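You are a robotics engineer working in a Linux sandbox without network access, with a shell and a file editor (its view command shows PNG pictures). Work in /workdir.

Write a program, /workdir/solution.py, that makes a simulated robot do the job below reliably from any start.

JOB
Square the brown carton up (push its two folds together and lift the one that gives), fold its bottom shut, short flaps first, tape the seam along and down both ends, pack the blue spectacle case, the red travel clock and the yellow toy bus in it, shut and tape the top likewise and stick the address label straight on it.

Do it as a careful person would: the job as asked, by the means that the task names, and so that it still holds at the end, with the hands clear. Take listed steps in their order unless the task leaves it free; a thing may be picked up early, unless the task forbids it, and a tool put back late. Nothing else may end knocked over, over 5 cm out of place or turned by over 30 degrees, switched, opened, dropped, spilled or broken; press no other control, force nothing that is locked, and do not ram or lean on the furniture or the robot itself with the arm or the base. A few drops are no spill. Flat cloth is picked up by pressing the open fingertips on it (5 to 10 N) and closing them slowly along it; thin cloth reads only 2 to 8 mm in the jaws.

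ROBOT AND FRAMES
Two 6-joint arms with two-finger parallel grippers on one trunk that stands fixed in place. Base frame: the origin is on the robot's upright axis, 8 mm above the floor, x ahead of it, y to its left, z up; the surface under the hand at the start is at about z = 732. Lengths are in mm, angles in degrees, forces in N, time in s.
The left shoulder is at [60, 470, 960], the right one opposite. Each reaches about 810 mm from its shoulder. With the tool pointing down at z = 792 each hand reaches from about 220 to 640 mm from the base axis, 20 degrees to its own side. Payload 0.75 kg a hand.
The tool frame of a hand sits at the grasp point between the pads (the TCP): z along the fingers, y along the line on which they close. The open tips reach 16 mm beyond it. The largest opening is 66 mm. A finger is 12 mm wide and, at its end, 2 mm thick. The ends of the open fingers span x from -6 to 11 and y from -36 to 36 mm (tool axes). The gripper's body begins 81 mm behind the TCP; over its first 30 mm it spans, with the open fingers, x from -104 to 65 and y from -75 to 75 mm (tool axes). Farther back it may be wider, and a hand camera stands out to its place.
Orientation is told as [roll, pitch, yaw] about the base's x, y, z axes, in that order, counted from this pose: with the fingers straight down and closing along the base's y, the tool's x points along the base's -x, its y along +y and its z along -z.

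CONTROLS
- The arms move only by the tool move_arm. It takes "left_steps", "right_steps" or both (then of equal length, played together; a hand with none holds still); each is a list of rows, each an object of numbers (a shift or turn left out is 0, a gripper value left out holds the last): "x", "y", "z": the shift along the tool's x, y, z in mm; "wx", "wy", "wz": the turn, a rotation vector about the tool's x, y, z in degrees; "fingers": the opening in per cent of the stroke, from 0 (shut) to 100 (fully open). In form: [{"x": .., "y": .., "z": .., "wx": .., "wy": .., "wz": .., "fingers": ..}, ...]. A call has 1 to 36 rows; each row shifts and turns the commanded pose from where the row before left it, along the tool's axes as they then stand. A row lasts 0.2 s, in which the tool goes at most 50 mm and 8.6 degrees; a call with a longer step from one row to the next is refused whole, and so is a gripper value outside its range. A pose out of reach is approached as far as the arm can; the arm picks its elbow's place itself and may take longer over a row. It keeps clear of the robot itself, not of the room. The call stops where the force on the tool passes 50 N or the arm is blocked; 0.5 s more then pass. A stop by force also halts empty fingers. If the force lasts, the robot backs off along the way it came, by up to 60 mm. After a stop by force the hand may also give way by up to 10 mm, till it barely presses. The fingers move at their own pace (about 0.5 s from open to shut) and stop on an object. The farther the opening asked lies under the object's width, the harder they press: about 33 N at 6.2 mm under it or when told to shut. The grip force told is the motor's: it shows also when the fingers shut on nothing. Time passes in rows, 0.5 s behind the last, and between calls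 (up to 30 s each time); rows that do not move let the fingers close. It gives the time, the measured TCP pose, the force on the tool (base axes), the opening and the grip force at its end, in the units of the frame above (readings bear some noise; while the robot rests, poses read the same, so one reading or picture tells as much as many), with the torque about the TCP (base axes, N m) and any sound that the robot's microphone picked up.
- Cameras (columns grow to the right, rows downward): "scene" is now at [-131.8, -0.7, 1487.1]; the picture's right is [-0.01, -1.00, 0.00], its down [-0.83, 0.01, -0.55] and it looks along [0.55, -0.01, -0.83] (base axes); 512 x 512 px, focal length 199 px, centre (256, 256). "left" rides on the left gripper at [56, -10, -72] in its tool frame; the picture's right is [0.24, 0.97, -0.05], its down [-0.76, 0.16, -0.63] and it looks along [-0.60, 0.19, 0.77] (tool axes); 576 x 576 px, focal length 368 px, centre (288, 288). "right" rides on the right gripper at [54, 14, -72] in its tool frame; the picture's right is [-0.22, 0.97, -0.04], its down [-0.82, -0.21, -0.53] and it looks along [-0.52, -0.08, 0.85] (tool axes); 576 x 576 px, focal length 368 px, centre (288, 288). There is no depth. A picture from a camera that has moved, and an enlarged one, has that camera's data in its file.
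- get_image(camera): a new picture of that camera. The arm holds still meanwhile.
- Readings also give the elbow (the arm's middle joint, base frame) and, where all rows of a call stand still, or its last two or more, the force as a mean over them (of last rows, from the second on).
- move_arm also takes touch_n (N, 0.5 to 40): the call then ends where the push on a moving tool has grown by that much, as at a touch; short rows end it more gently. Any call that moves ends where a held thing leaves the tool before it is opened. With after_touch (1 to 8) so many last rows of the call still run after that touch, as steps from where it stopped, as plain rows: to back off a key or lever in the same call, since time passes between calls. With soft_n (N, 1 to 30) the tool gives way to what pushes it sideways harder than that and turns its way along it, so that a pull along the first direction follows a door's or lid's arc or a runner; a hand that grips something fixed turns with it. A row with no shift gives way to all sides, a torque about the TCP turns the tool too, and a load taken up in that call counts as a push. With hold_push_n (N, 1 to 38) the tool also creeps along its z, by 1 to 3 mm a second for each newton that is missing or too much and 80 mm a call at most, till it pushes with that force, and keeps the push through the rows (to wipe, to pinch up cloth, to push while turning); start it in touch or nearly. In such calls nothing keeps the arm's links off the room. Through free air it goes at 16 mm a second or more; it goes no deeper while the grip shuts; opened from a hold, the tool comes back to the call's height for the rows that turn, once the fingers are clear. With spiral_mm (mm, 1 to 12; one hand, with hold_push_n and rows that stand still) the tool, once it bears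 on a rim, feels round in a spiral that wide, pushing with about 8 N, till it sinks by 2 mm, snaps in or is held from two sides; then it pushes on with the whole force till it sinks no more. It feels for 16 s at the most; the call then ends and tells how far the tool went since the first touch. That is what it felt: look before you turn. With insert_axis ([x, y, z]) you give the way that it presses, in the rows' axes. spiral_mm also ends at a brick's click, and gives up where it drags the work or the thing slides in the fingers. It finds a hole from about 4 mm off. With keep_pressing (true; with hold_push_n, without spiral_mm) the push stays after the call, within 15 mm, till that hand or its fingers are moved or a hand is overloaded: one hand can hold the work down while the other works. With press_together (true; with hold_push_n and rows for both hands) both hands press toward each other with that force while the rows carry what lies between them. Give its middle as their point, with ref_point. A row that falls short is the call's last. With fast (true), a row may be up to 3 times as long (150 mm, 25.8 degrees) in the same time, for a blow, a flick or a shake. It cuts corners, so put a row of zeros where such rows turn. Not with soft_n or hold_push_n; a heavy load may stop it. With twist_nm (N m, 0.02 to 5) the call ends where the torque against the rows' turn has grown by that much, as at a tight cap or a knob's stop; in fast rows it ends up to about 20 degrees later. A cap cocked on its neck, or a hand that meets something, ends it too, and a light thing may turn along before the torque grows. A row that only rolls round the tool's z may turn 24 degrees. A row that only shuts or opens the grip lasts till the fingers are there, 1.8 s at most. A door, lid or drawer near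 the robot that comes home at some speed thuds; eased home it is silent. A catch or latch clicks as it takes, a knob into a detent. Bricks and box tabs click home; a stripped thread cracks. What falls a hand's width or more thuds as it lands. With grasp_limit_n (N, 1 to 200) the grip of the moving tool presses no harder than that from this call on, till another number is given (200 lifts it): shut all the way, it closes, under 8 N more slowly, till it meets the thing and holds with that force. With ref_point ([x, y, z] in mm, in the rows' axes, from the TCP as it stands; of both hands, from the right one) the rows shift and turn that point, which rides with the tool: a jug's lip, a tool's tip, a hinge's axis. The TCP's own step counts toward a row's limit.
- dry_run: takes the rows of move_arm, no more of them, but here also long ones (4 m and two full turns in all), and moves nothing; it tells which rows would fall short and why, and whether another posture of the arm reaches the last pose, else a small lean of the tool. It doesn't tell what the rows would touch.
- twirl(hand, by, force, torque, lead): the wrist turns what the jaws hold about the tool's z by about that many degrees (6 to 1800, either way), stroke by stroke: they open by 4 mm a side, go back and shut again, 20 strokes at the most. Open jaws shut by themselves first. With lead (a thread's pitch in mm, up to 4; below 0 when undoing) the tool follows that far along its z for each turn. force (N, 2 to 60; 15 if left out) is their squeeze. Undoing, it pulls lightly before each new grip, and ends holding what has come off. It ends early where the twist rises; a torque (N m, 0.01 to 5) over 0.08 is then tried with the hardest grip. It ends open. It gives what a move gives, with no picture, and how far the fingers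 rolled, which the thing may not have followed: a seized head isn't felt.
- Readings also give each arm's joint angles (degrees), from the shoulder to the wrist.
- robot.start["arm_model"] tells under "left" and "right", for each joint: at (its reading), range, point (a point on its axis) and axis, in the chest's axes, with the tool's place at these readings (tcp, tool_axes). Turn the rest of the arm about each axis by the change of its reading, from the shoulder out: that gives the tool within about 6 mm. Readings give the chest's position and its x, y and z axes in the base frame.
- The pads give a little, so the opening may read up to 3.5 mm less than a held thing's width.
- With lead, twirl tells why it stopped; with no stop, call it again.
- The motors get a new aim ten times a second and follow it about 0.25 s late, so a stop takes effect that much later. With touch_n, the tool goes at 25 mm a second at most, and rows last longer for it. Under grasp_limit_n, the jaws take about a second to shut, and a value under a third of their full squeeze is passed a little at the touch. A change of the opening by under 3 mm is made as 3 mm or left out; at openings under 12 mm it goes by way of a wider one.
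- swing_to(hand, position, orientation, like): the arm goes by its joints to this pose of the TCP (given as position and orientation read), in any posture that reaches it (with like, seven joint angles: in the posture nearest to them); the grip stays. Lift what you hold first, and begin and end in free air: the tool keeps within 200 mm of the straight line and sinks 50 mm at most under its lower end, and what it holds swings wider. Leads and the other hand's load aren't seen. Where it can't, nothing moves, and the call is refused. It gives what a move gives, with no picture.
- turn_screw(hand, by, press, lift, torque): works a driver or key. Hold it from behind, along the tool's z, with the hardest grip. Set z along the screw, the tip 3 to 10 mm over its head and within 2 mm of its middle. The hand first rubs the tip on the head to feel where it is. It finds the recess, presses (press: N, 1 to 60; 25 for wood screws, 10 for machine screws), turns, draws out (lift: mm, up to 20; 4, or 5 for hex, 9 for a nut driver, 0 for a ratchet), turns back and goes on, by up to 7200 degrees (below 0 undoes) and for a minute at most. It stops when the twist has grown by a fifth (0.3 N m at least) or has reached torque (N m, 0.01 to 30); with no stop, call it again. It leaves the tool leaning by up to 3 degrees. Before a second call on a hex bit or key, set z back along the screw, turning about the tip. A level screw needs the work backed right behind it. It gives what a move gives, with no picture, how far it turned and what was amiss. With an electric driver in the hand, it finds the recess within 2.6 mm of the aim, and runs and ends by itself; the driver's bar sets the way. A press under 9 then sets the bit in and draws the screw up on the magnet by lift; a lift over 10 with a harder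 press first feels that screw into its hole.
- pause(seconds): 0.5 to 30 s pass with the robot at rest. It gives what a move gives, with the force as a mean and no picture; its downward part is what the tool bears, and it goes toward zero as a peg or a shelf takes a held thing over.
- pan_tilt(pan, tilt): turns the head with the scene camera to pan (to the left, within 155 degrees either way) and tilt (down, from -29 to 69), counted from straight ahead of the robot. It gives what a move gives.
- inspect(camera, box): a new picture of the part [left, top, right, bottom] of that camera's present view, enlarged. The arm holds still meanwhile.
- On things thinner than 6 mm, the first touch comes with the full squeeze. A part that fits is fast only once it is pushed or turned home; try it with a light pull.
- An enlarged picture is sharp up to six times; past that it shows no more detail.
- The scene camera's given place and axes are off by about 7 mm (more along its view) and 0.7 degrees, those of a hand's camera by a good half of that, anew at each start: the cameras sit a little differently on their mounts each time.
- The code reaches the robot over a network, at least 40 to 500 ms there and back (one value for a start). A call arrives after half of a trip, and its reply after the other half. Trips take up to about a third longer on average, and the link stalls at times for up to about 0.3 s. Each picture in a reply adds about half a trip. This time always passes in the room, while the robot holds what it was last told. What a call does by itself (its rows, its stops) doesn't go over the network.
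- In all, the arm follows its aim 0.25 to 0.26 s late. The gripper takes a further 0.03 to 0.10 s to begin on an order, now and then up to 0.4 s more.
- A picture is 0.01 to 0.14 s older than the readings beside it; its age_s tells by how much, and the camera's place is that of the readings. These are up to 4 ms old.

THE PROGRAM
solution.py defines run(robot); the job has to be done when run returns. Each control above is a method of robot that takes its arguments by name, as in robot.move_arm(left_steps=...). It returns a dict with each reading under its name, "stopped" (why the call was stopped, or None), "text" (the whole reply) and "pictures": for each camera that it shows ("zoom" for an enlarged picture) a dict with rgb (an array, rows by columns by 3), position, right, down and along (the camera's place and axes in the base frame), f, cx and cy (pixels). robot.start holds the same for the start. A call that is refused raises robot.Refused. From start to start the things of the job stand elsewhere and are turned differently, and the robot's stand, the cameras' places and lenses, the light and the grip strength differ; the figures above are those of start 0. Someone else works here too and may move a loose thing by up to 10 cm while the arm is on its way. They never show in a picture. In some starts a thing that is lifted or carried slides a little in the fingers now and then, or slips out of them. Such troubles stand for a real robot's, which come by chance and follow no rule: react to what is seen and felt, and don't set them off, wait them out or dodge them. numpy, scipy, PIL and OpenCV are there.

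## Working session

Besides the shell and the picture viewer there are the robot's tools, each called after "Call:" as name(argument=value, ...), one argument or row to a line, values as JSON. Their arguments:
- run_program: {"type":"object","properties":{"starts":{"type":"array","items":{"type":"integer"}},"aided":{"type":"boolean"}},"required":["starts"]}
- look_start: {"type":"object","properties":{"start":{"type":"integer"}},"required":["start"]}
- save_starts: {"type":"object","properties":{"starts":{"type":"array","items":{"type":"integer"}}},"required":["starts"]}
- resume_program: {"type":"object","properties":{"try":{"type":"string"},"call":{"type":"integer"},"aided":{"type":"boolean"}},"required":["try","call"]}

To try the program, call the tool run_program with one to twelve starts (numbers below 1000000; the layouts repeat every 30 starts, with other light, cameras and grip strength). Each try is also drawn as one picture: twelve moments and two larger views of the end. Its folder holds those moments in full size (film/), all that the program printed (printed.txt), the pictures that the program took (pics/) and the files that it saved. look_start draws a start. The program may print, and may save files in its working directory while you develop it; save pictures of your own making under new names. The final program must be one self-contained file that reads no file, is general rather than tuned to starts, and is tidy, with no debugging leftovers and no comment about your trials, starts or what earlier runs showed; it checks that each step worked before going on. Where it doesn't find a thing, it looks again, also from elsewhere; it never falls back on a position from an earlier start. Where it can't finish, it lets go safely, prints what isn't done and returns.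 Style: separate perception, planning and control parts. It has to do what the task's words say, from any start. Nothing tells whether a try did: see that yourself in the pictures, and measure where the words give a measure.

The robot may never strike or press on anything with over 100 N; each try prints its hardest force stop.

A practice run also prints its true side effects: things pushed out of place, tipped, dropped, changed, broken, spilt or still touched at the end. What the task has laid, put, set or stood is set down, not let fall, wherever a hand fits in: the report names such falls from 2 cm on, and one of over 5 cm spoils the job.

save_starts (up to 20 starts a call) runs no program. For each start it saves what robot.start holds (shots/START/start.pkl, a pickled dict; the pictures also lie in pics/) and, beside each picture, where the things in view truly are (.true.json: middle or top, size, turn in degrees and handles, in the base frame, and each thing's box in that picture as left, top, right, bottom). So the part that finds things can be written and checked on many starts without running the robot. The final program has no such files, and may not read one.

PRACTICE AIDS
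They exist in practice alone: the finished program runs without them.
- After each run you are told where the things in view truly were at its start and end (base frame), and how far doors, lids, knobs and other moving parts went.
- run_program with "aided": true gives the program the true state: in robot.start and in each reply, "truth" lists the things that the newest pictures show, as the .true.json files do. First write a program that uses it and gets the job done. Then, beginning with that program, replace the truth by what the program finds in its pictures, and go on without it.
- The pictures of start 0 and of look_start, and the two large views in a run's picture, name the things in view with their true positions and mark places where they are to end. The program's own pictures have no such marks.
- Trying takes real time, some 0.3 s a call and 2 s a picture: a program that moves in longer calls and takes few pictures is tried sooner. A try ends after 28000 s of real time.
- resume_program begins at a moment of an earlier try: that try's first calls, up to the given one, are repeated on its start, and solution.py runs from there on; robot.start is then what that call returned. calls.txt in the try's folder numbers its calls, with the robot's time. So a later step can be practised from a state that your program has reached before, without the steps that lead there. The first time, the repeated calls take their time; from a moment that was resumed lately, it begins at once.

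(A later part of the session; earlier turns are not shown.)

View /workdir/tmp/m.png

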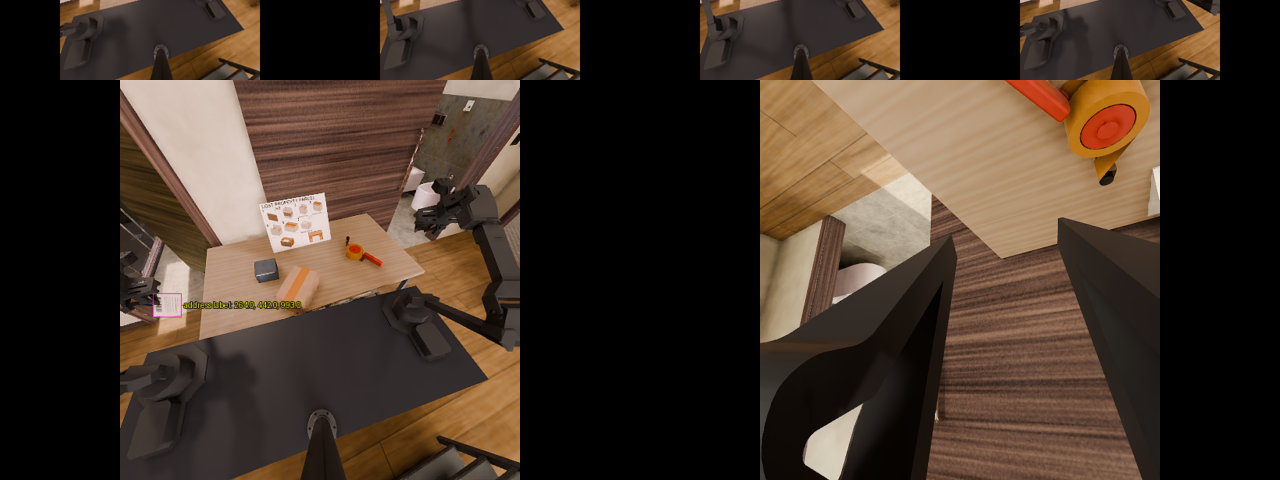

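```bash
cd /workdir && cat dev/sub.py && cat src/q_job.py src/p_job.py && sed -n 75,140p src/e_things.py
```

```text
def sub(f,a,b,n=1):
    import glob
    f=glob.glob('/workdir/src/'+f+'*')[0]; s=open(f).read(); assert s.count(a)>=1 and (n==0 or s.count(a)==n),(f,s.count(a),a); open(f,'w').write(s.replace(a,b))
def between(f,a,b,new):
    import glob
    f=glob.glob('/workdir/src/'+f+'*')[0]; s=open(f).read(); i=s.index(a); j=s.index(b,i+1) if b else len(s); open(f,'w').write(s[:i]+new+s[j:])
class Folding(Squaring):
    """Standing the tube up, and bending its flaps."""

    def look_over(self, guess, **latitude):
        """Find the carton with both hands out of the way."""
        self.scene.carton = guess
        self.park(*SIDES)
        return self.find_carton(guess, **latitude)

    @persistent
    def stand_up(self):
        """Lift the tube by a bottom flap and stand it on its head."""
        def slacks(site, boxes):
            yield plan_squeeze(site._replace(corner=90.0), boxes, 180).slack
            yield from closing_slacks(scene, site._replace(corner=90.0), boxes)
            yield plan_lift_by_flap(carton, site.base, boxes).slack

        scene, carton = self.scene, self.look_over(self.scene.carton)
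        if not carton.lying:
            return
        site = self.clear_site([carton._replace(base=base, lying=False) for base in sites(scene.table)], slacks)
        near, grasp, lifted, above, down = plan_lift_by_flap(carton, site.base, scene.boxes()).option
        self.travel('right', near, 50)
        self.check_unmoved(self.find_carton(carton).tube, carton.tube)
        self.rig.move(step=10, right=grasp)
        self.grasp('right', Carton, Load.held_by(down, [site.box], CARTON_WEIGHT), BOARD)
        self.rig.move(step=15, right=lifted)
        self.check_hold('right')
        self.travel('right', above)
        self.set_down('right', down, 21)
        self.release('right', 40)
        self.withdraw('right', 60)
        self.look_over(site, shear=20, bend=15)

    def squeeze(self, holds, force=0.0, off=0.0, step=14):
        if not self.rig.move(step=step, turn=5, **{side: [hold.goal(side, force, off) for hold in holds] for side in SIDES}):
            raise Mishap('the hands were stopped at the carton')

    def carry(self, site):
        """Take the standing carton between both hands and set it down on a site."""
        carton = self.scene.carton
        first, *between, last = plan_carrying(carton, site, self.scene.boxes()).option
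        self.travel_both({side: first.raised(40).goal(side, off=18) for side in SIDES})
        self.check_unmoved(self.find_carton(carton, shear=0).base, carton.base)
        self.squeeze([first], off=18)
        self.squeeze([first], step=6)
        self.squeeze([first, first.raised(15)], SQUEEZE, step=5)
        self.squeeze(between, SQUEEZE)
        for height in range(15, -12, -5):
            self.squeeze([last.raised(height)], SQUEEZE, step=6)
            if max(arm.shortfall[2] for arm in self.arms.values()) < -3:
                break
        self.scene.carton = site
        self.squeeze([last.raised(height + 3)], step=6)
        self.squeeze([last, last.raised(60)], off=18)
        self.look_over(site, bend=0 if site.shut else 15)

    def bring_to_site(self, options, needs):
        """Have the carton stand at the first of some options at which needs(scene, carton, boxes) are met."""
        def slacks(site, boxes):
            if site is not carton:
                yield plan_squeeze(site, boxes, 0).slack
            yield from needs(self.scene, site, boxes)
            if site is not carton:
                yield 2 * plan_carrying(carton, site, boxes).slack

        carton = self.scene.carton
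        site = self.clear_site(options, slacks)
        if site is not carton:
            self.carry(site)

    def settle(self, needs):
        """The carton, after it has been carried elsewhere if some needs are not met where it stands."""
        for _ in range(4):
            carton = self.scene.carton
            if least(functools.partial(needs, self.scene, boxes=self.scene.boxes()))(carton) > 0:
                return carton
            self.bring_to_site([carton] + [carton._replace(base=base) for base in sites(self.scene.table)], needs)
        raise Trouble('the carton does not come to where it can be worked on')

    def bend_flaps(self, planner, needs, rests, pinches=None):
        """Carry out a stroke of both hands, whose last two goals lead away again; gives the angles of the flaps.

        `rests` tells at what angles it should leave which flaps."""
        carton = self.settle(needs)
        ways = planner(carton, self.scene.boxes()).option
        if not ways:
            raise Trouble('the flaps are out of reach')
        self.travel_both({side: way[0] for side, way in ways.items()})
        self.check_unmoved(self.find_carton(carton, shear=0).base, carton.base)
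        if self.rig.move(step=9, rest=2, **{side: way[:-2] for side, way in ways.items()}) and pinches:
            self.rig.grip(**pinches)
            self.rig.grip(left=WIDEST, right=WIDEST)
        self.rig.move(step=12, **{side: way[-2:] for side, way in ways.items()})
        flaps = vec(*[rests.get(k, angle) for k, angle in enumerate(carton.flaps)])
        return self.look_over(carton._replace(flaps=flaps, corner=89.0), bend=100).flaps[list(rests)]

    @persistent
    def fold_short_flaps(self):
        """Pinch each flap far past square, so that it stays down. Inside the packed carton the case limits that."""
        pinches = {'left': 19, 'right': 28 if self.scene.carton.under else 19}
        angles = self.bend_flaps(plan_short_flaps, closing_slacks, {LEFT: 90, RIGHT: 90}, pinches)
        if np.maximum(90 - angles, 0).sum() > 11:
            raise Mishap('the short flaps do not stay down')

    @persistent
    def fold_long_flaps(self):
        if self.bend_flaps(plan_long_flaps, closing_slacks, {FRONT: 48, BACK: 48}).min() < 36:
            raise Mishap('the long flaps do not stay in')

    @persistent
    def spread_flaps(self):
        if self.bend_flaps(plan_spreading, filling_slacks, {FRONT: SPREAD, BACK: SPREAD}).max() > SPREAD + 11:
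            raise Mishap('the long flaps do not stay apart')

    @persistent
    def turn_over(self):
        if not self.look_over(self.scene.carton).under:
            self.bring_to_site([Carton.standing(base, 90.0) for base in sites(self.scene.table)], filling_slacks)


# ======================================================================================
# The job
# ======================================================================================

class Squaring(Worker):
    """Opening the flat carton into a square tube."""

    def find_lying_carton(self):
        """Find the carton, however far it is open."""
        carton = self.find_carton(self.scene.carton, shear=90)
        return self.find_carton(carton._replace(corner=FLAT), shear=0) if FLAT < carton.corner < 7 else carton

    def slide_flat_carton(self, place):
        """With both hands, or a part of the way with the right hand where the left cannot reach."""
        carton, boxes = self.scene.carton, self.scene.boxes()
        plans, other_hand = {}, []
        for side in SIDES:
            plans[side] = plan_drag(side, dragged_at(carton, side), dragged_at(place, side), boxes + other_hand)
            other_hand = [box for pose in plans[side].option or [] for box in hand_boxes(pose)]
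        if plans['left'].slack < 0.5:
            place = carton._replace(base=carton.base.toward(place.base, 0.7))
            spots = [dragged_at(each, 'left').toward(dragged_at(each), 0.6) for each in (carton, place)]
            plans = {'right': plan_drag('right', *spots, boxes)}
        if not plans['right']:
            raise Trouble('the flat carton is out of reach')
        self.drag({side: plan.option for side, plan in plans.items()})
        self.scene.carton = place

    def make_room(self):
        """Bring the flat carton to where both hands can open it, with what is in the way put aside."""
        for _ in range(9):
            carton = self.find_lying_carton()
            place, in_the_way = plan_flat_place(self.scene)
            log('room', f0([*(dragged_at(place).p - dragged_at(carton).p)[:2], place.base.yaw - carton.base.yaw]), *[k.name.split()[1] for k in in_the_way])
            if in_the_way:
                self.put_aside(in_the_way[0])
            elif place is not carton:
                self.slide_flat_carton(place)
            else:
                return carton
        raise Trouble('the flat carton does not come to where it can be opened')

    def press_folds(self, grips, carton, corners, force, down=0.0, step=10):
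        """Lead the folds through some shapes of the carton while pushing them together."""
        goals = {side: [] for side in grips}
        for corner in corners:
            shape = carton._replace(corner=max(corner, carton.corner))
            push = force * shape.tube.R @ unit(LENGTH * EX + WIDTH * shape.across)
            pushes = {'left': push * (1, 1, 0) - 8 * UP * (grips.get('left') is not BACKSTOP), 'right': -push - down * UP}
            for side, grip in grips.items():
                goals[side].append(Goal(grip.pose(shape), None, pushes[side]))
        if not self.rig.move(step=step, rest=1, **goals):
            raise Mishap('the hands were stopped at the folds')

    def take_folds(self, grips, carton):
        """Feel for the table beside both folds, and slide the carton up against the left fingertips."""
        poses = {side: grip.pose(carton, 6, -6) for side, grip in grips.items()}
        self.rig.move(step=6, rest=1, **{side: [pose, Goal(pose, None, -4 * UP)] for side, pose in poses.items()})
        edges = {side: grip.edge(self.arms[side].pose) for side, grip in grips.items()}
        rises = {side: max(edges[side][2] - grip.edge(poses[side])[2], -3) for side, grip in grips.items()}
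        if max(rises.values()) > 5:
            raise Mishap('a finger came down on the carton')
        grips = {side: grip._replace(rise=rises[side]) for side, grip in grips.items()}
        slid = carton._replace(base=carton.base @ upright(carton.base.local(edges['left'])[0], 0, 0, 0))
        self.rig.move(step=3, right=[grips['right'].pose(carton, 6), grips['right'].pose(slid, -2)])
        self.press_folds(grips, slid, [FLAT], 6, step=4)
        return grips, slid

    def open_folds(self, grips, carton):
        """Push the folds together and lift the right one, harder and harder till it gives."""
        def span():
            return norm(np.subtract(*(grip.edge(self.arms[side].pose) for side, grip in grips.items())))

        for force in range(14, 36, 5):
            self.press_folds(grips, carton, [15], force, step=6)
            self.press_folds(grips, carton, [42], 9)
            log('span', force, round(span(), 1))
            if self.arms['left'].shortfall[2] < -4:
                break
            if span() < LENGTH + WIDTH - 17:
                return
        self.press_folds(grips, carton, [FLAT], 5)
        self.rig.move(step=10, **{side: [grip.pose(carton, 5, 3), grip.pose(carton, 10, 60)]
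                                  for side, grip in grips.items()})
        raise Mishap('the folds do not give')

    def overbend(self, grips, carton):
        """Carry the right fold on, far past square, since the creases spring back."""
        right = {'right': grips['right']}
        backed = {'left': BACKSTOP, **right}
        self.press_folds(backed, carton, [HALF_OPEN], 7)
        carton = plan_bending_place(self.scene, carton, grips['right'], self.scene.boxes()).option or carton
        self.scene.carton = carton._replace(corner=80.0)
        self.press_folds(backed, carton, (HALF_OPEN, 75, PAST_SQUARE), 7, down=2)
        self.press_folds(backed, carton, [PAST_SQUARE], 5, down=14)
        self.rig.move(left=[BACKSTOP.pose(carton, *away) for away in ((5, 20), (20, 100), (110, 140))])
        self.press_folds(right, carton, (105, 120, OVERBENT), 4, down=12)
        self.rig.move(step=10, right=[grips['right'].pose(carton._replace(corner=corner), 0, up)
                                      for corner, up in ((125, 0), (110, 0), (95, 3), (85, 10), (85, 70))])

    @persistent
    def square_up(self):
        planned = self.make_room()
        grips = plan_opening(planned, self.scene.boxes()).option
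        self.travel_both({side: Goal(grip.pose(planned, 12, 35), FOLD_WIDTHS[side]) for side, grip in grips.items()})
        carton = self.find_carton(planned, shear=0)
        self.check_unmoved(carton.base, planned.base)
        grips, carton = self.take_folds(grips, carton)
        self.open_folds(grips, carton)
        self.overbend(grips, carton)
        if self.find_lying_carton().corner < 70:
            raise Mishap('the carton does not stay square')



    @property
    def middle(self):
        return self.box.corners().mean(0)

    def turns(self):
        """An item in each of the frames in which it has the same shape."""
        return [self._replace(pose=self.pose @ upright(0, 0, 0, turn))
                for turn in range(0, 360, 90 if self.kind is CLOCK else 180)]


class Finder:
    """Looks for things in one picture."""

    def __init__(self, picture, near):
        self.picture, self.near = picture, near
        self.edges, self.colours = Edges(picture, near), Colours(picture, near)

    def ignore(self, solids):
        self.edges.ignore(self.picture.cover(solids, 2))

    def tint(self, thing, shifts=np.zeros((1, 3))):
        shares = []
        for colour, spots in thing.kind.spots.items():
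            pixels = self.picture.project(thing.pose.at(spots * thing.stretch) + shifts[:, None])
            seen = sample(self.edges.unseen, pixels) < 0.5
            values = sample(getattr(self.colours, colour), pixels) * seen
            shares.append(values.sum(-1) / np.maximum(seen.sum(-1), 0.6 * len(spots)))
        return np.prod(shares, 0) ** (1 / len(shares)) if shares else np.zeros(len(shifts))

    def score(self, thing, level):
        return float(self.edges.mean(thing.lines(self.picture), level) + 0.7 * self.tint(thing)[0])

    def candidates(self, kind, places, count):
        """The likeliest (x, y, yaw) for a thing whose middle lies at one of some places."""
        found = []
        for yaw in kind.yaws:
            origin = places.mean(0) - rot_z(yaw) @ ((kind.low + kind.high) / 2 * (1, 1, 0))
            thing, shifts = Thing(kind, upright(*origin, yaw), np.ones(3), 0), places - places.mean(0)
            tint = self.tint(thing, shifts)
            shifts, tint = shifts[tint >= 0.6 * tint.max()], tint[tint >= 0.6 * tint.max()]
            scores = self.edges.mean(thing.lines(self.picture), 0, shifts) + 0.7 * tint
            found += [(scores[k], *(origin + shifts[k])[:2], yaw) for k in np.argsort(-scores)[:6]]
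        return distinct(found, 15, count)

    def find(self, kind, places, count=3):
        """The best match for a kind of thing about some places on a level, or None."""
        def build(v, score=0.0):
            return Thing(kind, upright(v[0], v[1], places[0, 2], v[2]), vec(v[3], v[3], v[4]), score)

        def judge(v, level):
            return self.score(build(v), level) - 3 * ((v[3] - 1) ** 2 + (v[4] - 1) ** 2)

        turn = 0.5 * (kind.yaws[1] - kind.yaws[0])
        strides = (4, 4, turn, 0.05 * kind.varies, 0.08 * kind.varies)
        fits = [climb(judge, (*start, 1, 1), strides) for start in self.candidates(kind, places, count)]
        values, score = max(fits, key=lambda fit: fit[1])
        return build(values, score) if score >= kind.least else None


def area(middle, reach_x, reach_y, step):
    return grid(steps(reach_x, step), steps(reach_y, step), (0,)) + middle
```

```bash
cd /workdir && cat > tmp/ed.py <<'E'
import sys; sys.path.insert(0,'/workdir/dev')
from sub import *
between('k_','LABEL_HELD = ','def filling_slacks','''LABEL_HELD = 17.0                   # how much of the label's free end is between the fingers
LABEL_PLACE = upright(0, 20, BOARD, 0)      # in the rim's frame
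HELD_LABEL = Load([Box(upright(0, 0, 0, 0), vec(-45, -30, 0), vec(45, 30, 115))], 0.0, TIP, TIP)


class LabelGrip(namedtuple('LabelGrip', 'turn lean roll')):
    """How the left hand pinches the label's free end. That end is stiff, so the leaning fingers hold it a little high."""

    def poses(self, label, shifts):
        axes = tool_axes(0, self.lean, self.roll) @ rot_y(self.turn)
        return [label @ tip_pose((LABEL_HELD - LABEL_LENGTH / 2 + x, 0, z), axes) for x, z in shifts]

    def taking(self, scene):
        label = scene.things[LABEL].pose.shifted(FEEDER_HEIGHT * UP)
        return self.poses(label, ((-40, 40), (-36, -1), (0, -1), (0, 5), (-10, 16), (-20, 80)))

    def laying(self, place):
        """From above and then in an arc about the label's far end, which comes down first."""
        free = LABEL_LENGTH - LABEL_HELD
        arc = [(free * (1 - cos(angle)), free * sin(angle) + 2) for angle in (30, 20, 10, 3)]
        return self.poses(place, [(arc[0][0], 100)] + arc)

    def leaving(self, place):
        return self.poses(place, ((0, 5), (-30, 5), (-45, 20), (-60, 70)))


def plan_label(scene, carton, boxes):
    at_feeder = Room('left', [box for box in boxes if box.pose is not scene.feeder.pose] + [carton.box, scene.top()], 30)

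    def slacks(grip):
        yield at_feeder.slack(grip.taking(scene))
        yield laying_slack(carton, boxes, grip)

    return best_of((LabelGrip(*values) for values in around(either_way(45, 15), (65, 58), (90, -90))), least(slacks))


def laying_slack(carton, boxes, grip):
    place = carton.rim @ LABEL_PLACE
    return Room('left', boxes, 0).slack(grip.laying(place) + grip.leaving(place))


def plan_smoothing(carton, boxes):
    """Tool axes with which both right fingertips reach all over the label."""
    room = Room('right', boxes, 50)
    spots = (carton.rim @ LABEL_PLACE).at(np.outer((-0.5, 0.5), LABEL_LENGTH * EX))
    return best_of((tool_axes(carton.base.yaw + 180 - turn, lean, roll) for turn, (lean, roll) in
                    around((0, 25), ((15, 180), (45, 0), (25, 180)))),
                   lambda axes: room.slack([tip_pose(spot, axes) for spot in spots]))


''')
sub('k_','yield plan_wiping(','yield plan_smoothing(')
between('r_','    def wipe(self',None,'''
class Labelling(Packing):
    """Sticking the label on: the left hand lays it down, the right one presses it."""

    @persistent
    def take_label(self):
        self.look_over(self.scene.carton)
        self.find(LABEL)
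        grip = plan_label(self.scene, self.settle(labelling_slacks), self.scene.boxes()).option
        near, before, *onto, peeled, lifted = grip.taking(self.scene)
        self.travel('left', near, 30)
        if self.scene.is_gone(LABEL):
            raise Mishap('the label is not where it was')
        self.rig.move(step=6, left=[before, *onto])
        self.rig.grip(left=0)
        self.rig.move(step=6, left=[peeled, lifted])
        return grip

    def bring_label(self, grip):
        """Carry the label to above its place on the carton; gives that place."""
        for _ in range(3):
            carton, boxes = self.scene.carton, self.scene.boxes()
            if min(laying_slack(carton, boxes, grip), plan_smoothing(carton, boxes).slack) <= 0:
                raise Trouble('the carton has been moved out of reach')
            self.arms['left'].load = HELD_LABEL
            self.travel('left', grip.laying(carton.rim @ LABEL_PLACE)[0])
            self.arms['left'].load = NO_LOAD
            if self.find_carton(carton, ['right'], shear=0).base.gap(carton.base)[0] < 10:
                break
        return self.scene.carton.rim @ LABEL_PLACE

    @persistent
    def lay_label(self):
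        """Lay the label on the carton, anew if it lies askew; gives the poses by which the hand lets go of it."""
        grip = self.take_label()
        aim = place = self.bring_label(grip)
        for tries_left in (2, 1, 0):
            self.rig.move(step=5, left=grip.laying(aim))
            seen = self.from_elsewhere(lambda: self.scene.look_at_label(place))
            if seen and (abs(seen.yaw - place.yaw) < 3 or not tries_left):
                return grip.leaving(aim)
            self.rig.move(step=5, left=grip.laying(aim)[::-1])
            if not seen:
                raise Mishap('the label has not come along')
            aim = place @ seen.inverse() @ aim

    def dab(self, spots, width, stay=False):
        """Press both right fingertips on the label at some spots along it."""
        carton = self.scene.carton
        axes = plan_smoothing(carton, self.scene.boxes()).option
        if axes is None:
            raise Trouble('the label is out of the right hand\\'s reach')
        goals = [Goal(tip_pose((carton.rim @ LABEL_PLACE).at((x, 0, height)), axes), width, -force * UP)
                 for x in spots for height, force in ((9, 0), (0, 0), (0, 10), (0, 10), (0, 10), (0, 0), (9, 0))]
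        if norm(self.arms['right'].tip - goals[0].pose.p) > 60:
            self.travel('right', goals[0].pose.shifted(40 * UP), width)
        self.rig.move(step=8, right=goals[:-2] if stay else goals)

    def stick_label(self):
        leaving = self.lay_label()
        self.dab((40, 14, -8), 44, stay=True)
        self.rig.grip(left=9)
        self.rig.move(step=4, left=leaving)
        self.shift({'right': 9 * UP}, step=8)
        self.dab(steps(48, 16), 54)
        self.dab(-steps(48, 16), 18)
        self.withdraw('right', 60)
        place = self.look_over(self.scene.carton).rim @ LABEL_PLACE
        seen = self.from_elsewhere(lambda: self.scene.look_at_label(place))
        if not seen or abs(seen.yaw - place.yaw) > 5:
            raise Trouble('the label does not lie straight on the carton')


''')
sub('r_','"""Putting the items in, and the label on."""','"""Putting the items in."""')
between('g_','    def look_at_label',None,'''    def look_at_label(self, guess):
        """The label's pose on the carton's top, or None. It is told by the part that no fingers hold up."""
        flat_part = Kind(LABEL.name, [grid((-15, LABEL_LENGTH / 2), (-LABEL_WIDTH / 2, LABEL_WIDTH / 2), (0,))],
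                         {'pale': grid((-5, 20, 50), (-32, 32), (0,))}, guess.yaw + steps(40, 8), 0.7)
        label = Finder(self.view(guess.p, 180), guess.p).find(flat_part, area(guess.at((21, 0, 0)), 45, 45, 5))
        log('label', label and (f1(guess.local(label.pose.p)), round(label.pose.yaw - guess.yaw, 1), round(label.score, 2)))
        return label and label.pose


''')
sub('y_','class Job(Packing)','class Job(Labelling)')
sub('y_','take_label stick_label','stick_label')
E
python3 tmp/ed.py && python3 build.py stick_label '062*' tape_top; grep -n "def steps" -A4 src/*.py; grep -n "def grid" -A4 src/*.py
```

```text
/workdir/runs/062_start29 ['#332']
src/c_picture.py:68:def steps(reach, step):
src/c_picture.py-69-    """Values from -reach to reach."""
src/c_picture.py-70-    count = int(round(reach / step))
src/c_picture.py-71-    return np.arange(-count, count + 1) * float(step)
src/c_picture.py-72-
src/c_picture.py:64:def grid(*ranges):
src/c_picture.py-65-    return np.stack(np.meshgrid(*ranges, indexing='ij'), -1).reshape(-1, len(ranges))
src/c_picture.py-66-
src/c_picture.py-67-
src/c_picture.py-68-def steps(reach, step):
```

Call:
resume_program(
  try="062_start29",
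  call=332,
  aided=true,
)

```text
start 29: the program ran to its end; ended at 1021 s after 30 calls; force stops 0; side effects: none; picture: runs/065_start29/film.png
truly, at the start (base frame, mm): brown carton middle [493.0, -97.0, 750.0], turned -91.0 degrees; blue spectacle case middle [300.0, 330.0, 767.0], turned -109.0 degrees; brown carton inside top [448.0, -97.0, 821.0], turned -91.0 degrees; red travel clock middle [663.0, 160.0, 760.0], turned -93.0 degrees; yellow toy bus middle [334.0, 182.0, 767.0], turned -160.0 degrees; address label middle [498.0, 134.0, 823.0], turned -90.0 degrees; brown carton front bottom flap middle [407.0, -96.0, 750.0], turned to 0.0 degrees (shut 90.0, open 0.0); brown carton left bottom flap middle [411.0, -61.0, 756.0], turned to 0.0 degrees (shut 90.0, open 0.0); brown carton back bottom flap middle [405.0, -236.0, 758.0], turned to 0.0 degrees (shut 90.0, open 0.0); label feeder middle [523.0, 134.0, 785.0], turned -90.0 degrees; brown carton left wall middle [493.0, -62.0, 756.0], turned to 2.0 degrees (shut 90.0, open 0.0); brown carton back wall middle [491.0, -237.0, 758.0], turned to 178.0 degrees (shut 90.0, open 0.0); brown carton left top flap middle [576.0, -63.0, 756.0], turned to 0.0 degrees (shut 90.0, open 0.0); brown carton front top flap middle [579.0, -98.0, 750.0], turned to 0.0 degrees (shut 90.0, open 0.0); brown carton back top flap middle [578.0, -238.0, 758.0], turned to 0.0 degrees (shut 90.0, open 0.0); red tape gun middle [515.0, -452.0, 777.0], turned 31.0 degrees
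truly, at the end (base frame, mm): brown carton middle [419.0, -33.0, 800.0], turned -44.0 degrees; address label middle [378.0, -71.0, 853.0], turned -135.0 degrees; red tape gun middle [516.0, -457.0, 777.0], turned 30.0 degrees
truly, parts that move: brown carton front bottom flap turns from 90 (shut) to 0 (open) degrees: 0 at the start, 0 to 0 on the way, 0 at the end; brown carton left bottom flap turns from 90 (shut) to 0 (open) degrees: 0 at the start, 0 to 0 on the way, 0 at the end; brown carton back bottom flap turns from 90 (shut) to 0 (open) degrees: 0 at the start, 0 to 0 on the way, 0 at the end; brown carton left wall turns from 90 (shut) to 0 (open) degrees: 2 at the start, 2 to 89.4 on the way, 89.4 at the end; brown carton back wall turns from 90 (shut) to 0 (open) degrees: 178 at the start, 90.6 to 178 on the way, 90.6 at the end; brown carton left top flap turns from 90 (shut) to 0 (open) degrees: 0 at the start, 0 to 90.3 on the way, 90.3 at the end; brown carton front top flap turns from 90 (shut) to 0 (open) degrees: 0 at the start, 0 to 90.2 on the way, 90.2 at the end; brown carton back top flap turns from 90 (shut) to 0 (open) degrees: 0 at the start, 0 to 90.2 on the way, 90.1 at the end
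```

```bash
cd /workdir && bash dev/s.sh '065*'; python3 dev/mont.py 2 600 runs/065*/p*look_at_label.png; cat src/f_carton.py src/d_match.py
```

```text
## 065_start29
#333 t=899 view  [426,-30,800] -45 90
  carton q=0.36 len=1266 [325,-131,801] yaw -45.1 corner 89.2 [90,90,90,90]
#334 t=899 view finder<look_for  [426,-30,800] -45 90
#337 t=912 view finder<is_gone [426,-30,800] -45 90
there 0.55 235
#338 take_label L [462,134,826] sf[0,-1,1] F[0,0,-2] w30
#339 take_label L [464,134,831] sf[-2,-1,-4] F[0,0,0] w0
#340 take_label L [442,132,901] sf[0,1,0] F[2,-2,-1] w0
#342 t=925 view   
  carton q=0.35 len=1052 [325,-131,801] yaw -45.3 corner 89.2 [90,90,90,90]
#343 lay_label L [362,-39,863] sf[0,0,-1] F[0,0,2] w0
#344 t=932 view look_at_label [426,-29,800] -44 90
label ([-4.6,-3.3,0],-1,np.float64(1.16))
#347 dab R [384,-61,853] sf[1,-1,2] F[1,-1,7] w44
#348 stick_label L [361,-40,862] sf[1,1,0] F[1,-1,1] w10
#349 stick_label L [320,4,925] sf[0,0,0] F[1,-2,-2] w10
#350 stick_label R [386,-57,867] sf[-1,-4,-4] F[0,0,-1] w44
#353 dab R [426,-99,867] sf[-2,-2,-4] F[0,0,-2] w53
#356 dab R [357,-31,867] sf[0,-2,-3] F[0,0,-1] w18
#357 withdraw R [356,-31,926] sf[0,-2,-3] F[0,0,-2] w18
#361 t=1019 view  [419,-33,800] -44 90
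  carton q=0.30 len=1269 [320,-137,801] yaw -44.3 corner 89.7 [90,90,90,90]
#362 t=1019 view look_at_label  [419,-33,800] -44 90
label ([-46.4,-3.4,0],-1,np.float64(1.12))
== stick_label done #362 t=1019
# ======================================================================================
# Perception: the carton
# ======================================================================================

LENGTH, WIDTH, DEPTH, FLAP, BOARD = 210.0, 140.0, 101.0, 70.0, 3.5
FRONT, RIGHT, BACK, LEFT = range(4)
HALF_WALLS = [vec(LENGTH / 2, 0, DEPTH / 2), vec(WIDTH / 2, 0, DEPTH / 2 - BOARD)] * 2
END, SIDE = LENGTH / 2 + BOARD, WIDTH / 2 + BOARD
TAPE_WIDTH = 48.0
FLAT = 2.0      # the angle at the folds of a flat carton


class Carton(namedtuple('Carton', 'base lying corner flaps under')):
    """The carton's place and shape.

    `base` is on the table with x along the long walls, from left to right: under the left fold while
    the carton lies, else under its middle. `corner` is the angle between the front and the left wall.
    `flaps` tells how far inward each flap at the free end is bent, `under` the same for the other end."""

    @classmethod
    def flat(cls, base):
        return cls(base, True, FLAT, np.zeros(4), 0.0)

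    @classmethod
    def standing(cls, base, under, flaps=0.0):
        return cls(base, False, 90.0, np.zeros(4) + flaps, under)

    @property
    def across(self):
        return vec(cos(self.corner), sin(self.corner), 0)

    @property
    def tube(self):
        """The frame in the middle of the walls: y toward the back wall, z toward the free end."""
        if self.lying:
            fold = self.base @ Pose(BOARD * UP, rot_x(90))
            return Pose(fold.at(LENGTH / 2 * EX + WIDTH / 2 * self.across), fold.R)
        return self.base.shifted((DEPTH / 2 + (BOARD if self.under else FLAP)) * UP)

    @property
    def rim(self):
        """The frame between the hinges of the long flaps at the free end."""
        return self.tube @ upright(0, 0, DEPTH / 2, 0)

    def wall(self, k):
        """The frame in the middle of a wall's inner face: y inward, z toward the free end."""
        is_long = k in (FRONT, BACK)
        wall = upright(*(-WIDTH / 2 * self.across), 0) if is_long else upright(LENGTH / 2, 0, 0, self.corner)
        return self.tube @ upright(0, 0, 0, 180 * (k in (BACK, LEFT))) @ wall

    def hinge(self, k):
        return self.wall(k) @ upright(0, 0, HALF_WALLS[k][2], 0)

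    def panels(self):
        """For each wall: itself, its free flap and its other flap."""
        panels = []
        for k, (angle, half) in enumerate(zip(self.flaps, HALF_WALLS)):
            wall, side = self.wall(k), half[0] - 3
            panels += [Box(wall, -half - BOARD * EY, half),
                       Box(wall @ Pose(half * UP, rot_x(-angle)), vec(-side, -BOARD, 0), vec(side, 0, FLAP)),
                       Box(wall @ Pose(-half * UP, rot_x(self.under)), vec(-side, -BOARD, -FLAP), vec(side, 0, 0))]
        return panels

    def solids(self):
        return [panel.corners() for panel in self.panels()]

    @property
    def box(self):
        corners = self.base.local(np.vstack(self.solids()))
        return Box(self.base, corners.min(0), corners.max(0))

    @property
    def middle(self):
        return self.tube.p

    def outline(self):
        """Points along the edges of the board."""
        return self.base.at(carton_outline(self.lying, round(self.corner), tuple(np.round(self.flaps)), self.under))

    @property
    def shut(self):
        return self.flaps.min() > 85

    def lines(self, picture, spacing=14):
        """The edges that the camera can see: of the board or, on a shut carton, of its outline and the tape."""
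        panels = self.panels()
        if self.shut:
            tape = self.rim.at(box_corners((-END, -TAPE_WIDTH / 2, BOARD), (END, TAPE_WIDTH / 2, BOARD)))
            return Lines.joined([silhouettes(picture, [solid], spacing) for solid in (tape, np.vstack(self.solids()))])
        sides, top, bottom = [(0, 1), (2, 3), (4, 5), (6, 7)], [(1, 5), (3, 7)], [(0, 4), (2, 6)]
        pairs = itertools.cycle((sides[:3] + top + bottom, sides + top, sides + bottom))
        ends = np.vstack([panel.corners()[np.array(pair)] for panel, pair in zip(panels, pairs)])
        lines = Lines.between(ends[:, 0], ends[:, 1], spacing)
        return lines.where(~Blocks(panels).hide(picture.camera.p, lines.points))

    def changed(self, values):
        """The carton shifted in x and y, turned, sheared and with its flaps bent by so much."""
        base = Pose(self.base.p + (*values[:2], 0), rot_z(values[2]) @ self.base.R)
        return self._replace(base=base, corner=max(self.corner + values[3], FLAT), flaps=self.flaps + values[4:])


@functools.lru_cache(maxsize=None)
def carton_outline(*shape):
    points = np.vstack([edge_points(solid, 40) for solid in Carton(upright(0, 0, 0, 0), *shape).solids()])
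    return points[np.unique(np.round(points / 12), axis=0, return_index=True)[1]]


def match_carton(edges, guess, reach, turn, shear, bend):
    """The carton that best matches a picture, within so much of a guess."""
    def judge(values, level):
        return edges.total(guess.changed(values).lines(edges.picture), level)

    shifts, found = area(np.zeros(3), reach, reach, 7), []
    shears = [change for change in steps(shear, 5) if FLAT - 5 < guess.corner + change < 105]
    for yaw, corner in grid(steps(turn, 4), shears):
        lines = guess.changed(vec(0, 0, yaw, corner, 0, 0, 0, 0)).lines(edges.picture, 28)
        scores = edges.total(lines, 0, shifts)
        found += [(scores[k], *shifts[k, :2], yaw, corner) for k in np.argsort(-scores)[:3]]
    fits = []
    for start in distinct(found, 11, 3):
        values = vec(*start, 0, 0, 0, 0)
        for move, angle in zip(np.eye(8)[4:], guess.flaps):
            bends = [change for change in steps(bend, 4) if not change or -50 < angle + change < 104]
            values = max(values + np.outer(bends, move), key=lambda trial: judge(trial, 0))
        fits.append(climb(judge, values, (4, 4, 2, 3 * (shear > 0), *[4 * (bend > 0)] * 4)))
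    return guess.changed(max(fits, key=lambda fit: fit[1])[0])


# ======================================================================================
# Perception: matching drawn edges to a picture
# ======================================================================================

class Lines(namedtuple('Lines', 'points along')):
    """Short pieces of edges in space: their middles, and their directions times their lengths."""

    @classmethod
    def between(cls, starts, ends, spacing):
        starts, spans = np.asarray(starts, float), np.asarray(ends, float) - starts
        counts = np.maximum(np.round(np.linalg.norm(spans, axis=1) / spacing), 1).astype(int)
        edge = np.repeat(np.arange(len(counts)), counts)
        index = np.arange(len(edge)) - np.repeat(np.cumsum(counts) - counts, counts)
        along = spans[edge] / counts[edge, None]
        return cls(starts[edge] + (index[:, None] + 0.5) * along, along)

    @classmethod
    def joined(cls, parts):
        return cls(*map(np.vstack, zip(*parts)))

    def where(self, keep):
        return Lines(self.points[keep], self.along[keep])


def silhouettes(picture, solids, spacing):
    """The outlines of convex solids, of which each hides those after it."""
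    parts, nearer = [], []
    for corners in solids:
        pixels = picture.project(corners)
        order = cv2.convexHull(pixels.astype(np.float32), returnPoints=False).ravel()
        lines = Lines.between(corners[order], corners[np.roll(order, -1)], spacing)
        for ring in nearer:
            side, offset = np.roll(ring, -1, 0) - ring, picture.project(lines.points)[:, None] - ring
            cross = side[:, 0] * offset[..., 1] - side[:, 1] * offset[..., 0]
            lines = lines.where((cross > 0).any(1) & (cross < 0).any(1))
        parts.append(lines)
        nearer.append(pixels[order])
    return Lines.joined(parts)


class Edges:
    """How well a picture shows an edge, for each pixel and each of eight directions, at three blurs."""

    BLURS = (5.0, 2.2, 0.8)     # mm
    CHANCE = 0.2                # what plain surfaces score

    def __init__(self, picture, near):
        self.picture, self.scale = picture, picture.scale(near)
        level = np.log(cv2.GaussianBlur(picture.rgb.astype(np.float32), (0, 0), 0.9) + 30)
        grey = level.mean(2, keepdims=True)
        level = grey + 1.6 * (level - grey)
        gx, gy = (cv2.Scharr(level, -1, *order) / 32 for order in ((1, 0), (0, 1)))
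        xx, xy, yy = (gx * gx).mean(2), (gx * gy).mean(2), (gy * gy).mean(2)
        change = [np.sqrt(np.maximum(cos(a) ** 2 * xx + sin(2 * a) * xy + sin(a) ** 2 * yy, 0))
                  for a in np.arange(8) * 22.5]
        across = [np.maximum(change[(k + 4) % 8] - change[k], 0).astype(np.float32) for k in range(8)]
        self.strength = [value / (value + 0.03) for value in across]
        self.unseen = np.zeros(grey.shape[:2], bool)
        self.unseen[[0, -1]] = self.unseen[:, [0, -1]] = True
        self._maps = {}
        self.ignore(picture.hidden)

    def ignore(self, mask):
        self.unseen |= mask
        self._maps.clear()

    def _map(self, level):
        if level not in self._maps:
            blur = max(self.BLURS[level] * self.scale, 0.5)
            disc = cv2.getStructuringElement(cv2.MORPH_ELLIPSE, (2 * int(0.8 * blur) + 1,) * 2)
            maps = []
            for value in self.strength:
                value = cv2.GaussianBlur(np.where(self.unseen, np.float32(0), value), (0, 0), min(blur, 1.0))
                value = cv2.GaussianBlur(cv2.dilate(value, disc), (0, 0), 0.7 * blur) if level < 2 else value
                maps.append(np.where(self.unseen, np.float32(0), value - self.CHANCE))
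            self._maps[level] = np.vstack(maps)
        return self._maps[level]

    def read(self, lines, level, shifts=None):
        """Each piece's score (for each shift in space, if any are given) and its length as seen, in mm."""
        pixels = self.picture.project(lines.points)
        along = self.picture.project(lines.points + lines.along) - pixels
        direction = np.round(np.arctan2(along[:, 1], along[:, 0]) * 8 / np.pi) % 8
        if shifts is not None:
            pixels = self.picture.project(lines.points + shifts[:, None])
        rows, columns = self.unseen.shape
        pixels = np.clip(pixels, 0, (columns - 1, rows - 1))
        pixels[..., 1] += rows * direction
        return sample(self._map(level), pixels), np.linalg.norm(along, axis=1) / self.scale

    def total(self, lines, level, shifts=None):
        values, lengths = self.read(lines, level, shifts)
        return values @ lengths

    def mean(self, lines, level, shifts=None):
        values, lengths = self.read(lines, level, shifts)
        return values @ lengths / max(lengths.sum(), 1.0)

    def quality(self, lines):
        """The mean score of the pieces that are in view, and their length."""
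        pixels = self.picture.project(lines.points)
        values, lengths = self.read(lines.where(sample(self.unseen, pixels) < 0.5), 1)
        return float(values @ lengths / max(lengths.sum(), 1.0)), float(lengths.sum())


def climb(score, start, strides, levels=(0, 1, 2)):
    """Raise score(values, level) by ever shorter strides, on ever sharper edges."""
    values = np.array(start, float)
    for level in levels:
        best = score(values, level)
        for share in ((1.0, 0.5), (0.5, 0.25), (0.25, 0.1))[level]:
            for _ in range(8):
                before = best
                for move in np.diag(share * np.asarray(strides, float))[np.nonzero(strides)]:
                    for trial in (values + move, values - move):
                        value = score(trial, level)
                        if value > best:
                            best, values = value, trial
                            break
                if best == before:
                    break
    return values, best


def distinct(found, apart, count):
    """The best few of some (score, *values) that differ from each other."""
    chosen = []
    for _, *values in sorted(found, reverse=True):
        if len(chosen) < count and all(np.abs(np.subtract(values, other)).max() > apart for other in chosen):
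            chosen.append(values)
    return chosen


class Colours:
    """Soft masks of some colours, judged against the surroundings of a point."""

    def __init__(self, picture, near):
        level = np.log(cv2.GaussianBlur(picture.rgb.astype(np.float32), (0, 0), 1.0) + 12)
        red, warm = level[..., 0] - level[..., 1], level[..., 0] - level[..., 2]
        bright = level.max(2)
        brightest = cv2.dilate(bright, np.ones((int(44 * picture.scale(near)) | 1,) * 2, np.uint8))
        table = picture.cover([area(near + (50, 0, 0), 150, 150, 150)])
        self.red = np.clip((red - np.median(red[table]) - 0.15) / 0.35, 0, 1)
        self.yellowness = level[..., 1] - level[..., 2]
        self.blue = np.clip((-warm - 0.05) / 0.3, 0, 1)
        self.dark = np.clip((brightest - bright - 0.2) / 0.4, 0, 1)
        self.warm = np.clip(warm / 0.2, 0, 1) * (1 - self.dark)
        self.pale = np.clip(2 - 2.5 * np.abs(warm) / max(np.median(warm[table]), 0.5), 0, 1) * (1 - self.dark)
```

View /workdir/tmp/m.png

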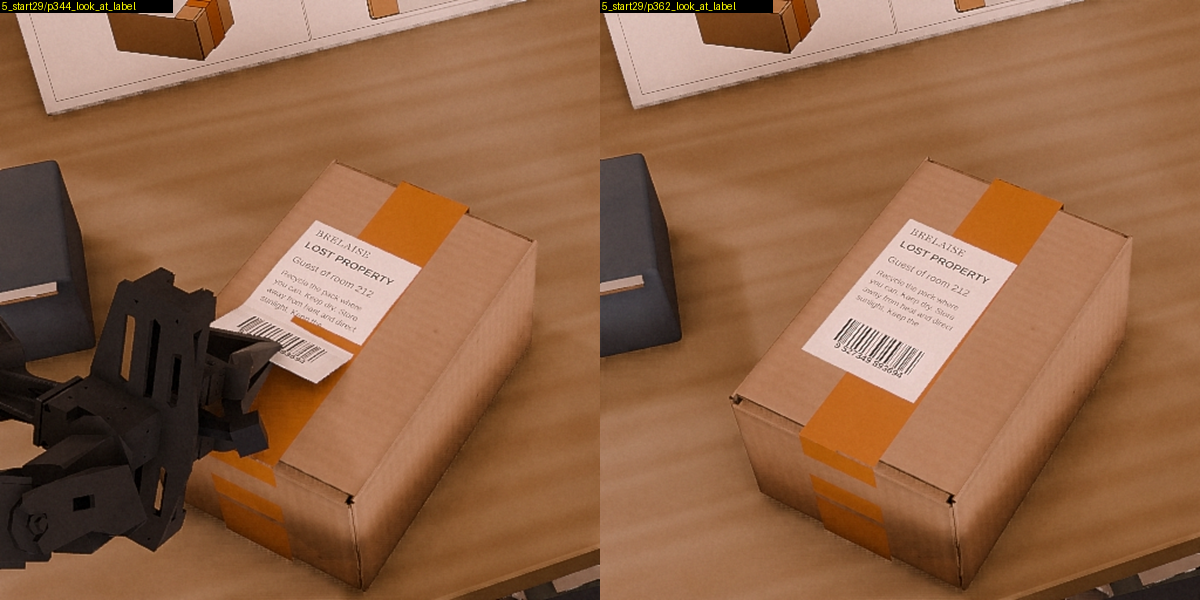

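```bash
cd /workdir && cat dev/lib.py | head -40; cat > tmp/t.py <<'E'
import sys; sys.path.insert(0,'/workdir/dev')
from lib import *
import glob,pickle
from PIL import Image
from fitshow import load_fit
outs=[]
for f in ['runs/065_start29/p361']+[x[:-4] for x in sorted(glob.glob('runs/058_start29/p*.fit'))]:
    pic=load_pic(glob.glob(f+'_*.png')[0][:-4]); pic=pic[0] if isinstance(pic,tuple) else pic
    g,c,k=pickle.load(open(f+'.fit','rb')); c=Carton(Pose(*c[0]),*c[1:])
    ys,zs=np.meshgrid(np.arange(45,-45,-0.33),np.arange(20,-125,-0.33))
    P=c.rim.at(np.stack([0*ys-END,ys,zs],-1)); px=pic.project(P).astype(np.float32)
    im=cv2.remap(pic.rgb,px[...,0],px[...,1],cv2.INTER_LINEAR)
    for z in range(0,-110,-10): cv2.line(im,(0,int((20-z)*3)),(8 if z%50 else 20,int((20-z)*3)),(255,255,255))
    cv2.putText(im,f[-4:],(30,15),0,0.5,(255,255,0)); outs.append(im)
print(len(outs)); outs=outs[:1]+outs[2:7]
Image.fromarray(np.hstack(outs)).save('tmp/m.png')
E
python3 tmp/t.py
```

```text
"""exec the src modules into the importing namespace"""
import glob, sys, pickle, json, os
_src=''.join(open(f).read() for f in sorted(glob.glob('/workdir/src/[a-y]_*.py')))
open('/workdir/tmp/_all.py','w').write(_src)
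exec(compile(_src,'/workdir/tmp/_all.py','exec'))
from PIL import Image
np.set_printoptions(precision=2,suppress=True,linewidth=200)
def R_from_rpy(rpy): return Rotation.from_euler('xyz', rpy, degrees=True).as_matrix() @ TOOL_DOWN
def six(q7): return np.array(q7, float)[[0, 1, 3, 4, 5, 6]]
def f1(v): return np.round(np.asarray(v, float), 1).tolist()
def montage(ims,cols,path='/workdir/tmp/m.png'):
    h=max(i.shape[0] for i in ims); w=max(i.shape[1] for i in ims); rows=-(-len(ims)//cols)
    m=np.zeros((rows*h,cols*w,3),np.uint8)
    for k,i in enumerate(ims):
        if i.ndim==2: i=np.dstack([i]*3)
        m[k//cols*h:k//cols*h+i.shape[0],k%cols*w:k%cols*w+i.shape[1]]=i
    Image.fromarray(m).save(path)
def load_pic(path,errors=None):
    d=pickle.load(open(path[:-4]+'.pkl','rb')); p=Picture(np.array(Image.open(path[:-4]+'.png')),Pose(*d['cam']),d['f'],d['c'])
    if errors is not None: p=p.corrected(errors)
    p.hidden=np.zeros((512,512),bool) if d['hidden'] is None else np.unpackbits(d['hidden']).reshape(512,512)>0; p.d=d
    return p
def f0(v): return np.round(np.asarray(v, float)).astype(int).tolist()
def crop(p,c,half,n=400,im=None):
    u=p.project(c); h=half*p.scale(vec(*c)); M=np.array([[n/2/h,0,n/2-u[0]*n/2/h],[0,n/2/h,n/2-u[1]*n/2/h]]); return cv2.warpAffine(p.rgb if im is None else im,M,(n,n),flags=cv2.INTER_CUBIC)
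def layout(s):
    from maps import tr
    T=tr(s%30)
    for f in glob.glob(f'/workdir/runs/047_start{s%30}/p00[6-9]*.pkl'): T.update(pickle.load(open(f,'rb'))['truth'])
    return T
def errors47(s): return np.array(eval([l for l in open(f'/workdir/runs/047_start{s}/log.txt') if l.startswith('[')][-1]))
def draw(im,p,lines,col=(0,255,0),k=1):
    for a,b in zip(p.project(lines.points-lines.along*.3),p.project(lines.points+lines.along*.3)): cv2.line(im,tuple(np.round(((a+.5)*k-.5)*8).astype(int)),tuple(np.round(((b+.5)*k-.5)*8).astype(int)),col,1,cv2.LINE_AA,3)Traceback (most recent call last):
  File "/workdir/tmp/t.py", line 8, in <module>
    pic=load_pic(glob.glob(f+'_*.png')[0][:-4]); pic=pic[0] if isinstance(pic,tuple) else pic
  File "/workdir/dev/lib.py", line 19, in load_pic
    d=pickle.load(open(path[:-4]+'.pkl','rb')); p=Picture(np.array(Image.open(path[:-4]+'.png')),Pose(*d['cam']),d['f'],d['c'])
                  ~~~~^^^^^^^^^^^^^^^^^^^^^^^
FileNotFoundError: [Errno 2] No such file or directory: 'runs/065_start29/p361_look_at_ca.pkl'
```

View /workdir/tmp/m.png

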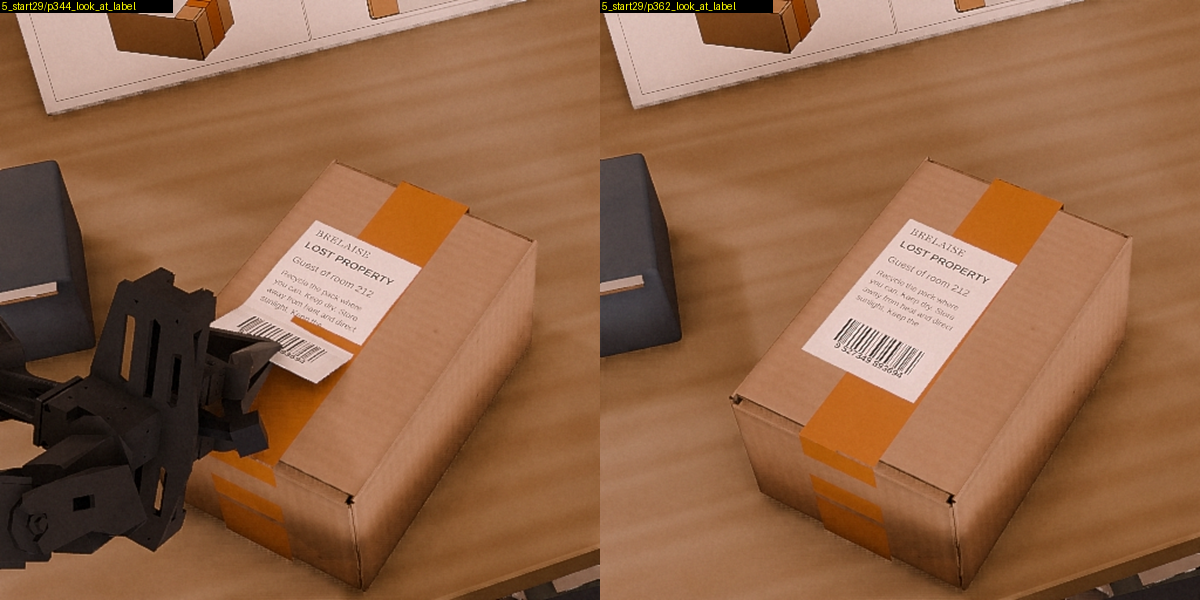

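```bash
cd /workdir && sed -i "s/_\*.png')\[0\]\[:-4\])/_*.png')[0])/" tmp/t.py && python3 tmp/t.py && sed -n '/^class Track/,/^def plan_gun_grasp/p' src/j_plan_flaps.py
```

```text
10
class Track(namedtuple('Track', 'x z normal pitch')):
    """A point of the tape's way in the carton's rim frame, the tilt of the surface there, and that of the gun."""

    def goal(self, carton, grasp, force=0.0, off=0.0):
        """The right hand's goal for the roller to press on that point, or to stand off it."""
        normal = rot_y(self.normal) @ UP
        axes = rot_y(self.pitch) @ np.column_stack([-UP, EX, -EY])
        gun = Pose(vec(self.x, 0, self.z) + (ROLLER_RADIUS + off) * normal - axes @ ROLLER, axes)
        return Goal(carton.rim @ gun @ grasp, None, carton.rim.R @ (-force * normal * (1, 1, 1.8)))


BESIDE_RIGHT_END = Track(END + 40, 10, 90, 6)
# The tape's way, in stretches that are each long enough for the tape to be heard coming off the roll.
UP_AND_OVER = [[Track(END, -56, 90, 6), Track(END, -30, 90, 6)], [Track(END, -30, 90, 6), Track(END, -8, 90, 6)],
               [Track(END, 6, 90, 6), Track(END - 22, BOARD, 0, 2), Track(60, BOARD, 0, 1)],
               [Track(60, BOARD, 0, 1), Track(15, BOARD, 0, 0)]]
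ON_AND_DOWN = [[Track(15, BOARD, 0, 0), Track(-35, BOARD, 0, -12)], [Track(-35, BOARD, 0, -12), Track(-85, BOARD, 0, -26)],
               [Track(-END - 20, BOARD, 0, -38), Track(-END, -14, -90, -40), Track(-END, -54, -90, -40)]]
AWAY = [Track(-END - 16, -54, -90, -40), Track(-END - 20, 15, -90, -36), Track(-END - 10, 70, -90, -20)]


def taping_slack(carton, boxes, grasp):
    tracks = [UP_AND_OVER[0][0], *[stretch[-1] for stretch in UP_AND_OVER + ON_AND_DOWN], *AWAY]
    way = [tracks[0].goal(carton, grasp, off=25)] + [track.goal(carton, grasp) for track in tracks]
    return Room('right', boxes, 26, gun_load(grasp)).slack(way)


def gun_slack(scene, place, grasp):
    """How well the right hand can pick the gun up from a place, or put it down there."""
    room = Room('right', scene.boxes(but=[GUN]) + [scene.carton.box, scene.top()], 54)
    return 1.5 * room.slack([(place @ grasp).shifted(up * UP) for up in (0, 100)])


def plan_gun_grasp(scene, places, leans):
```

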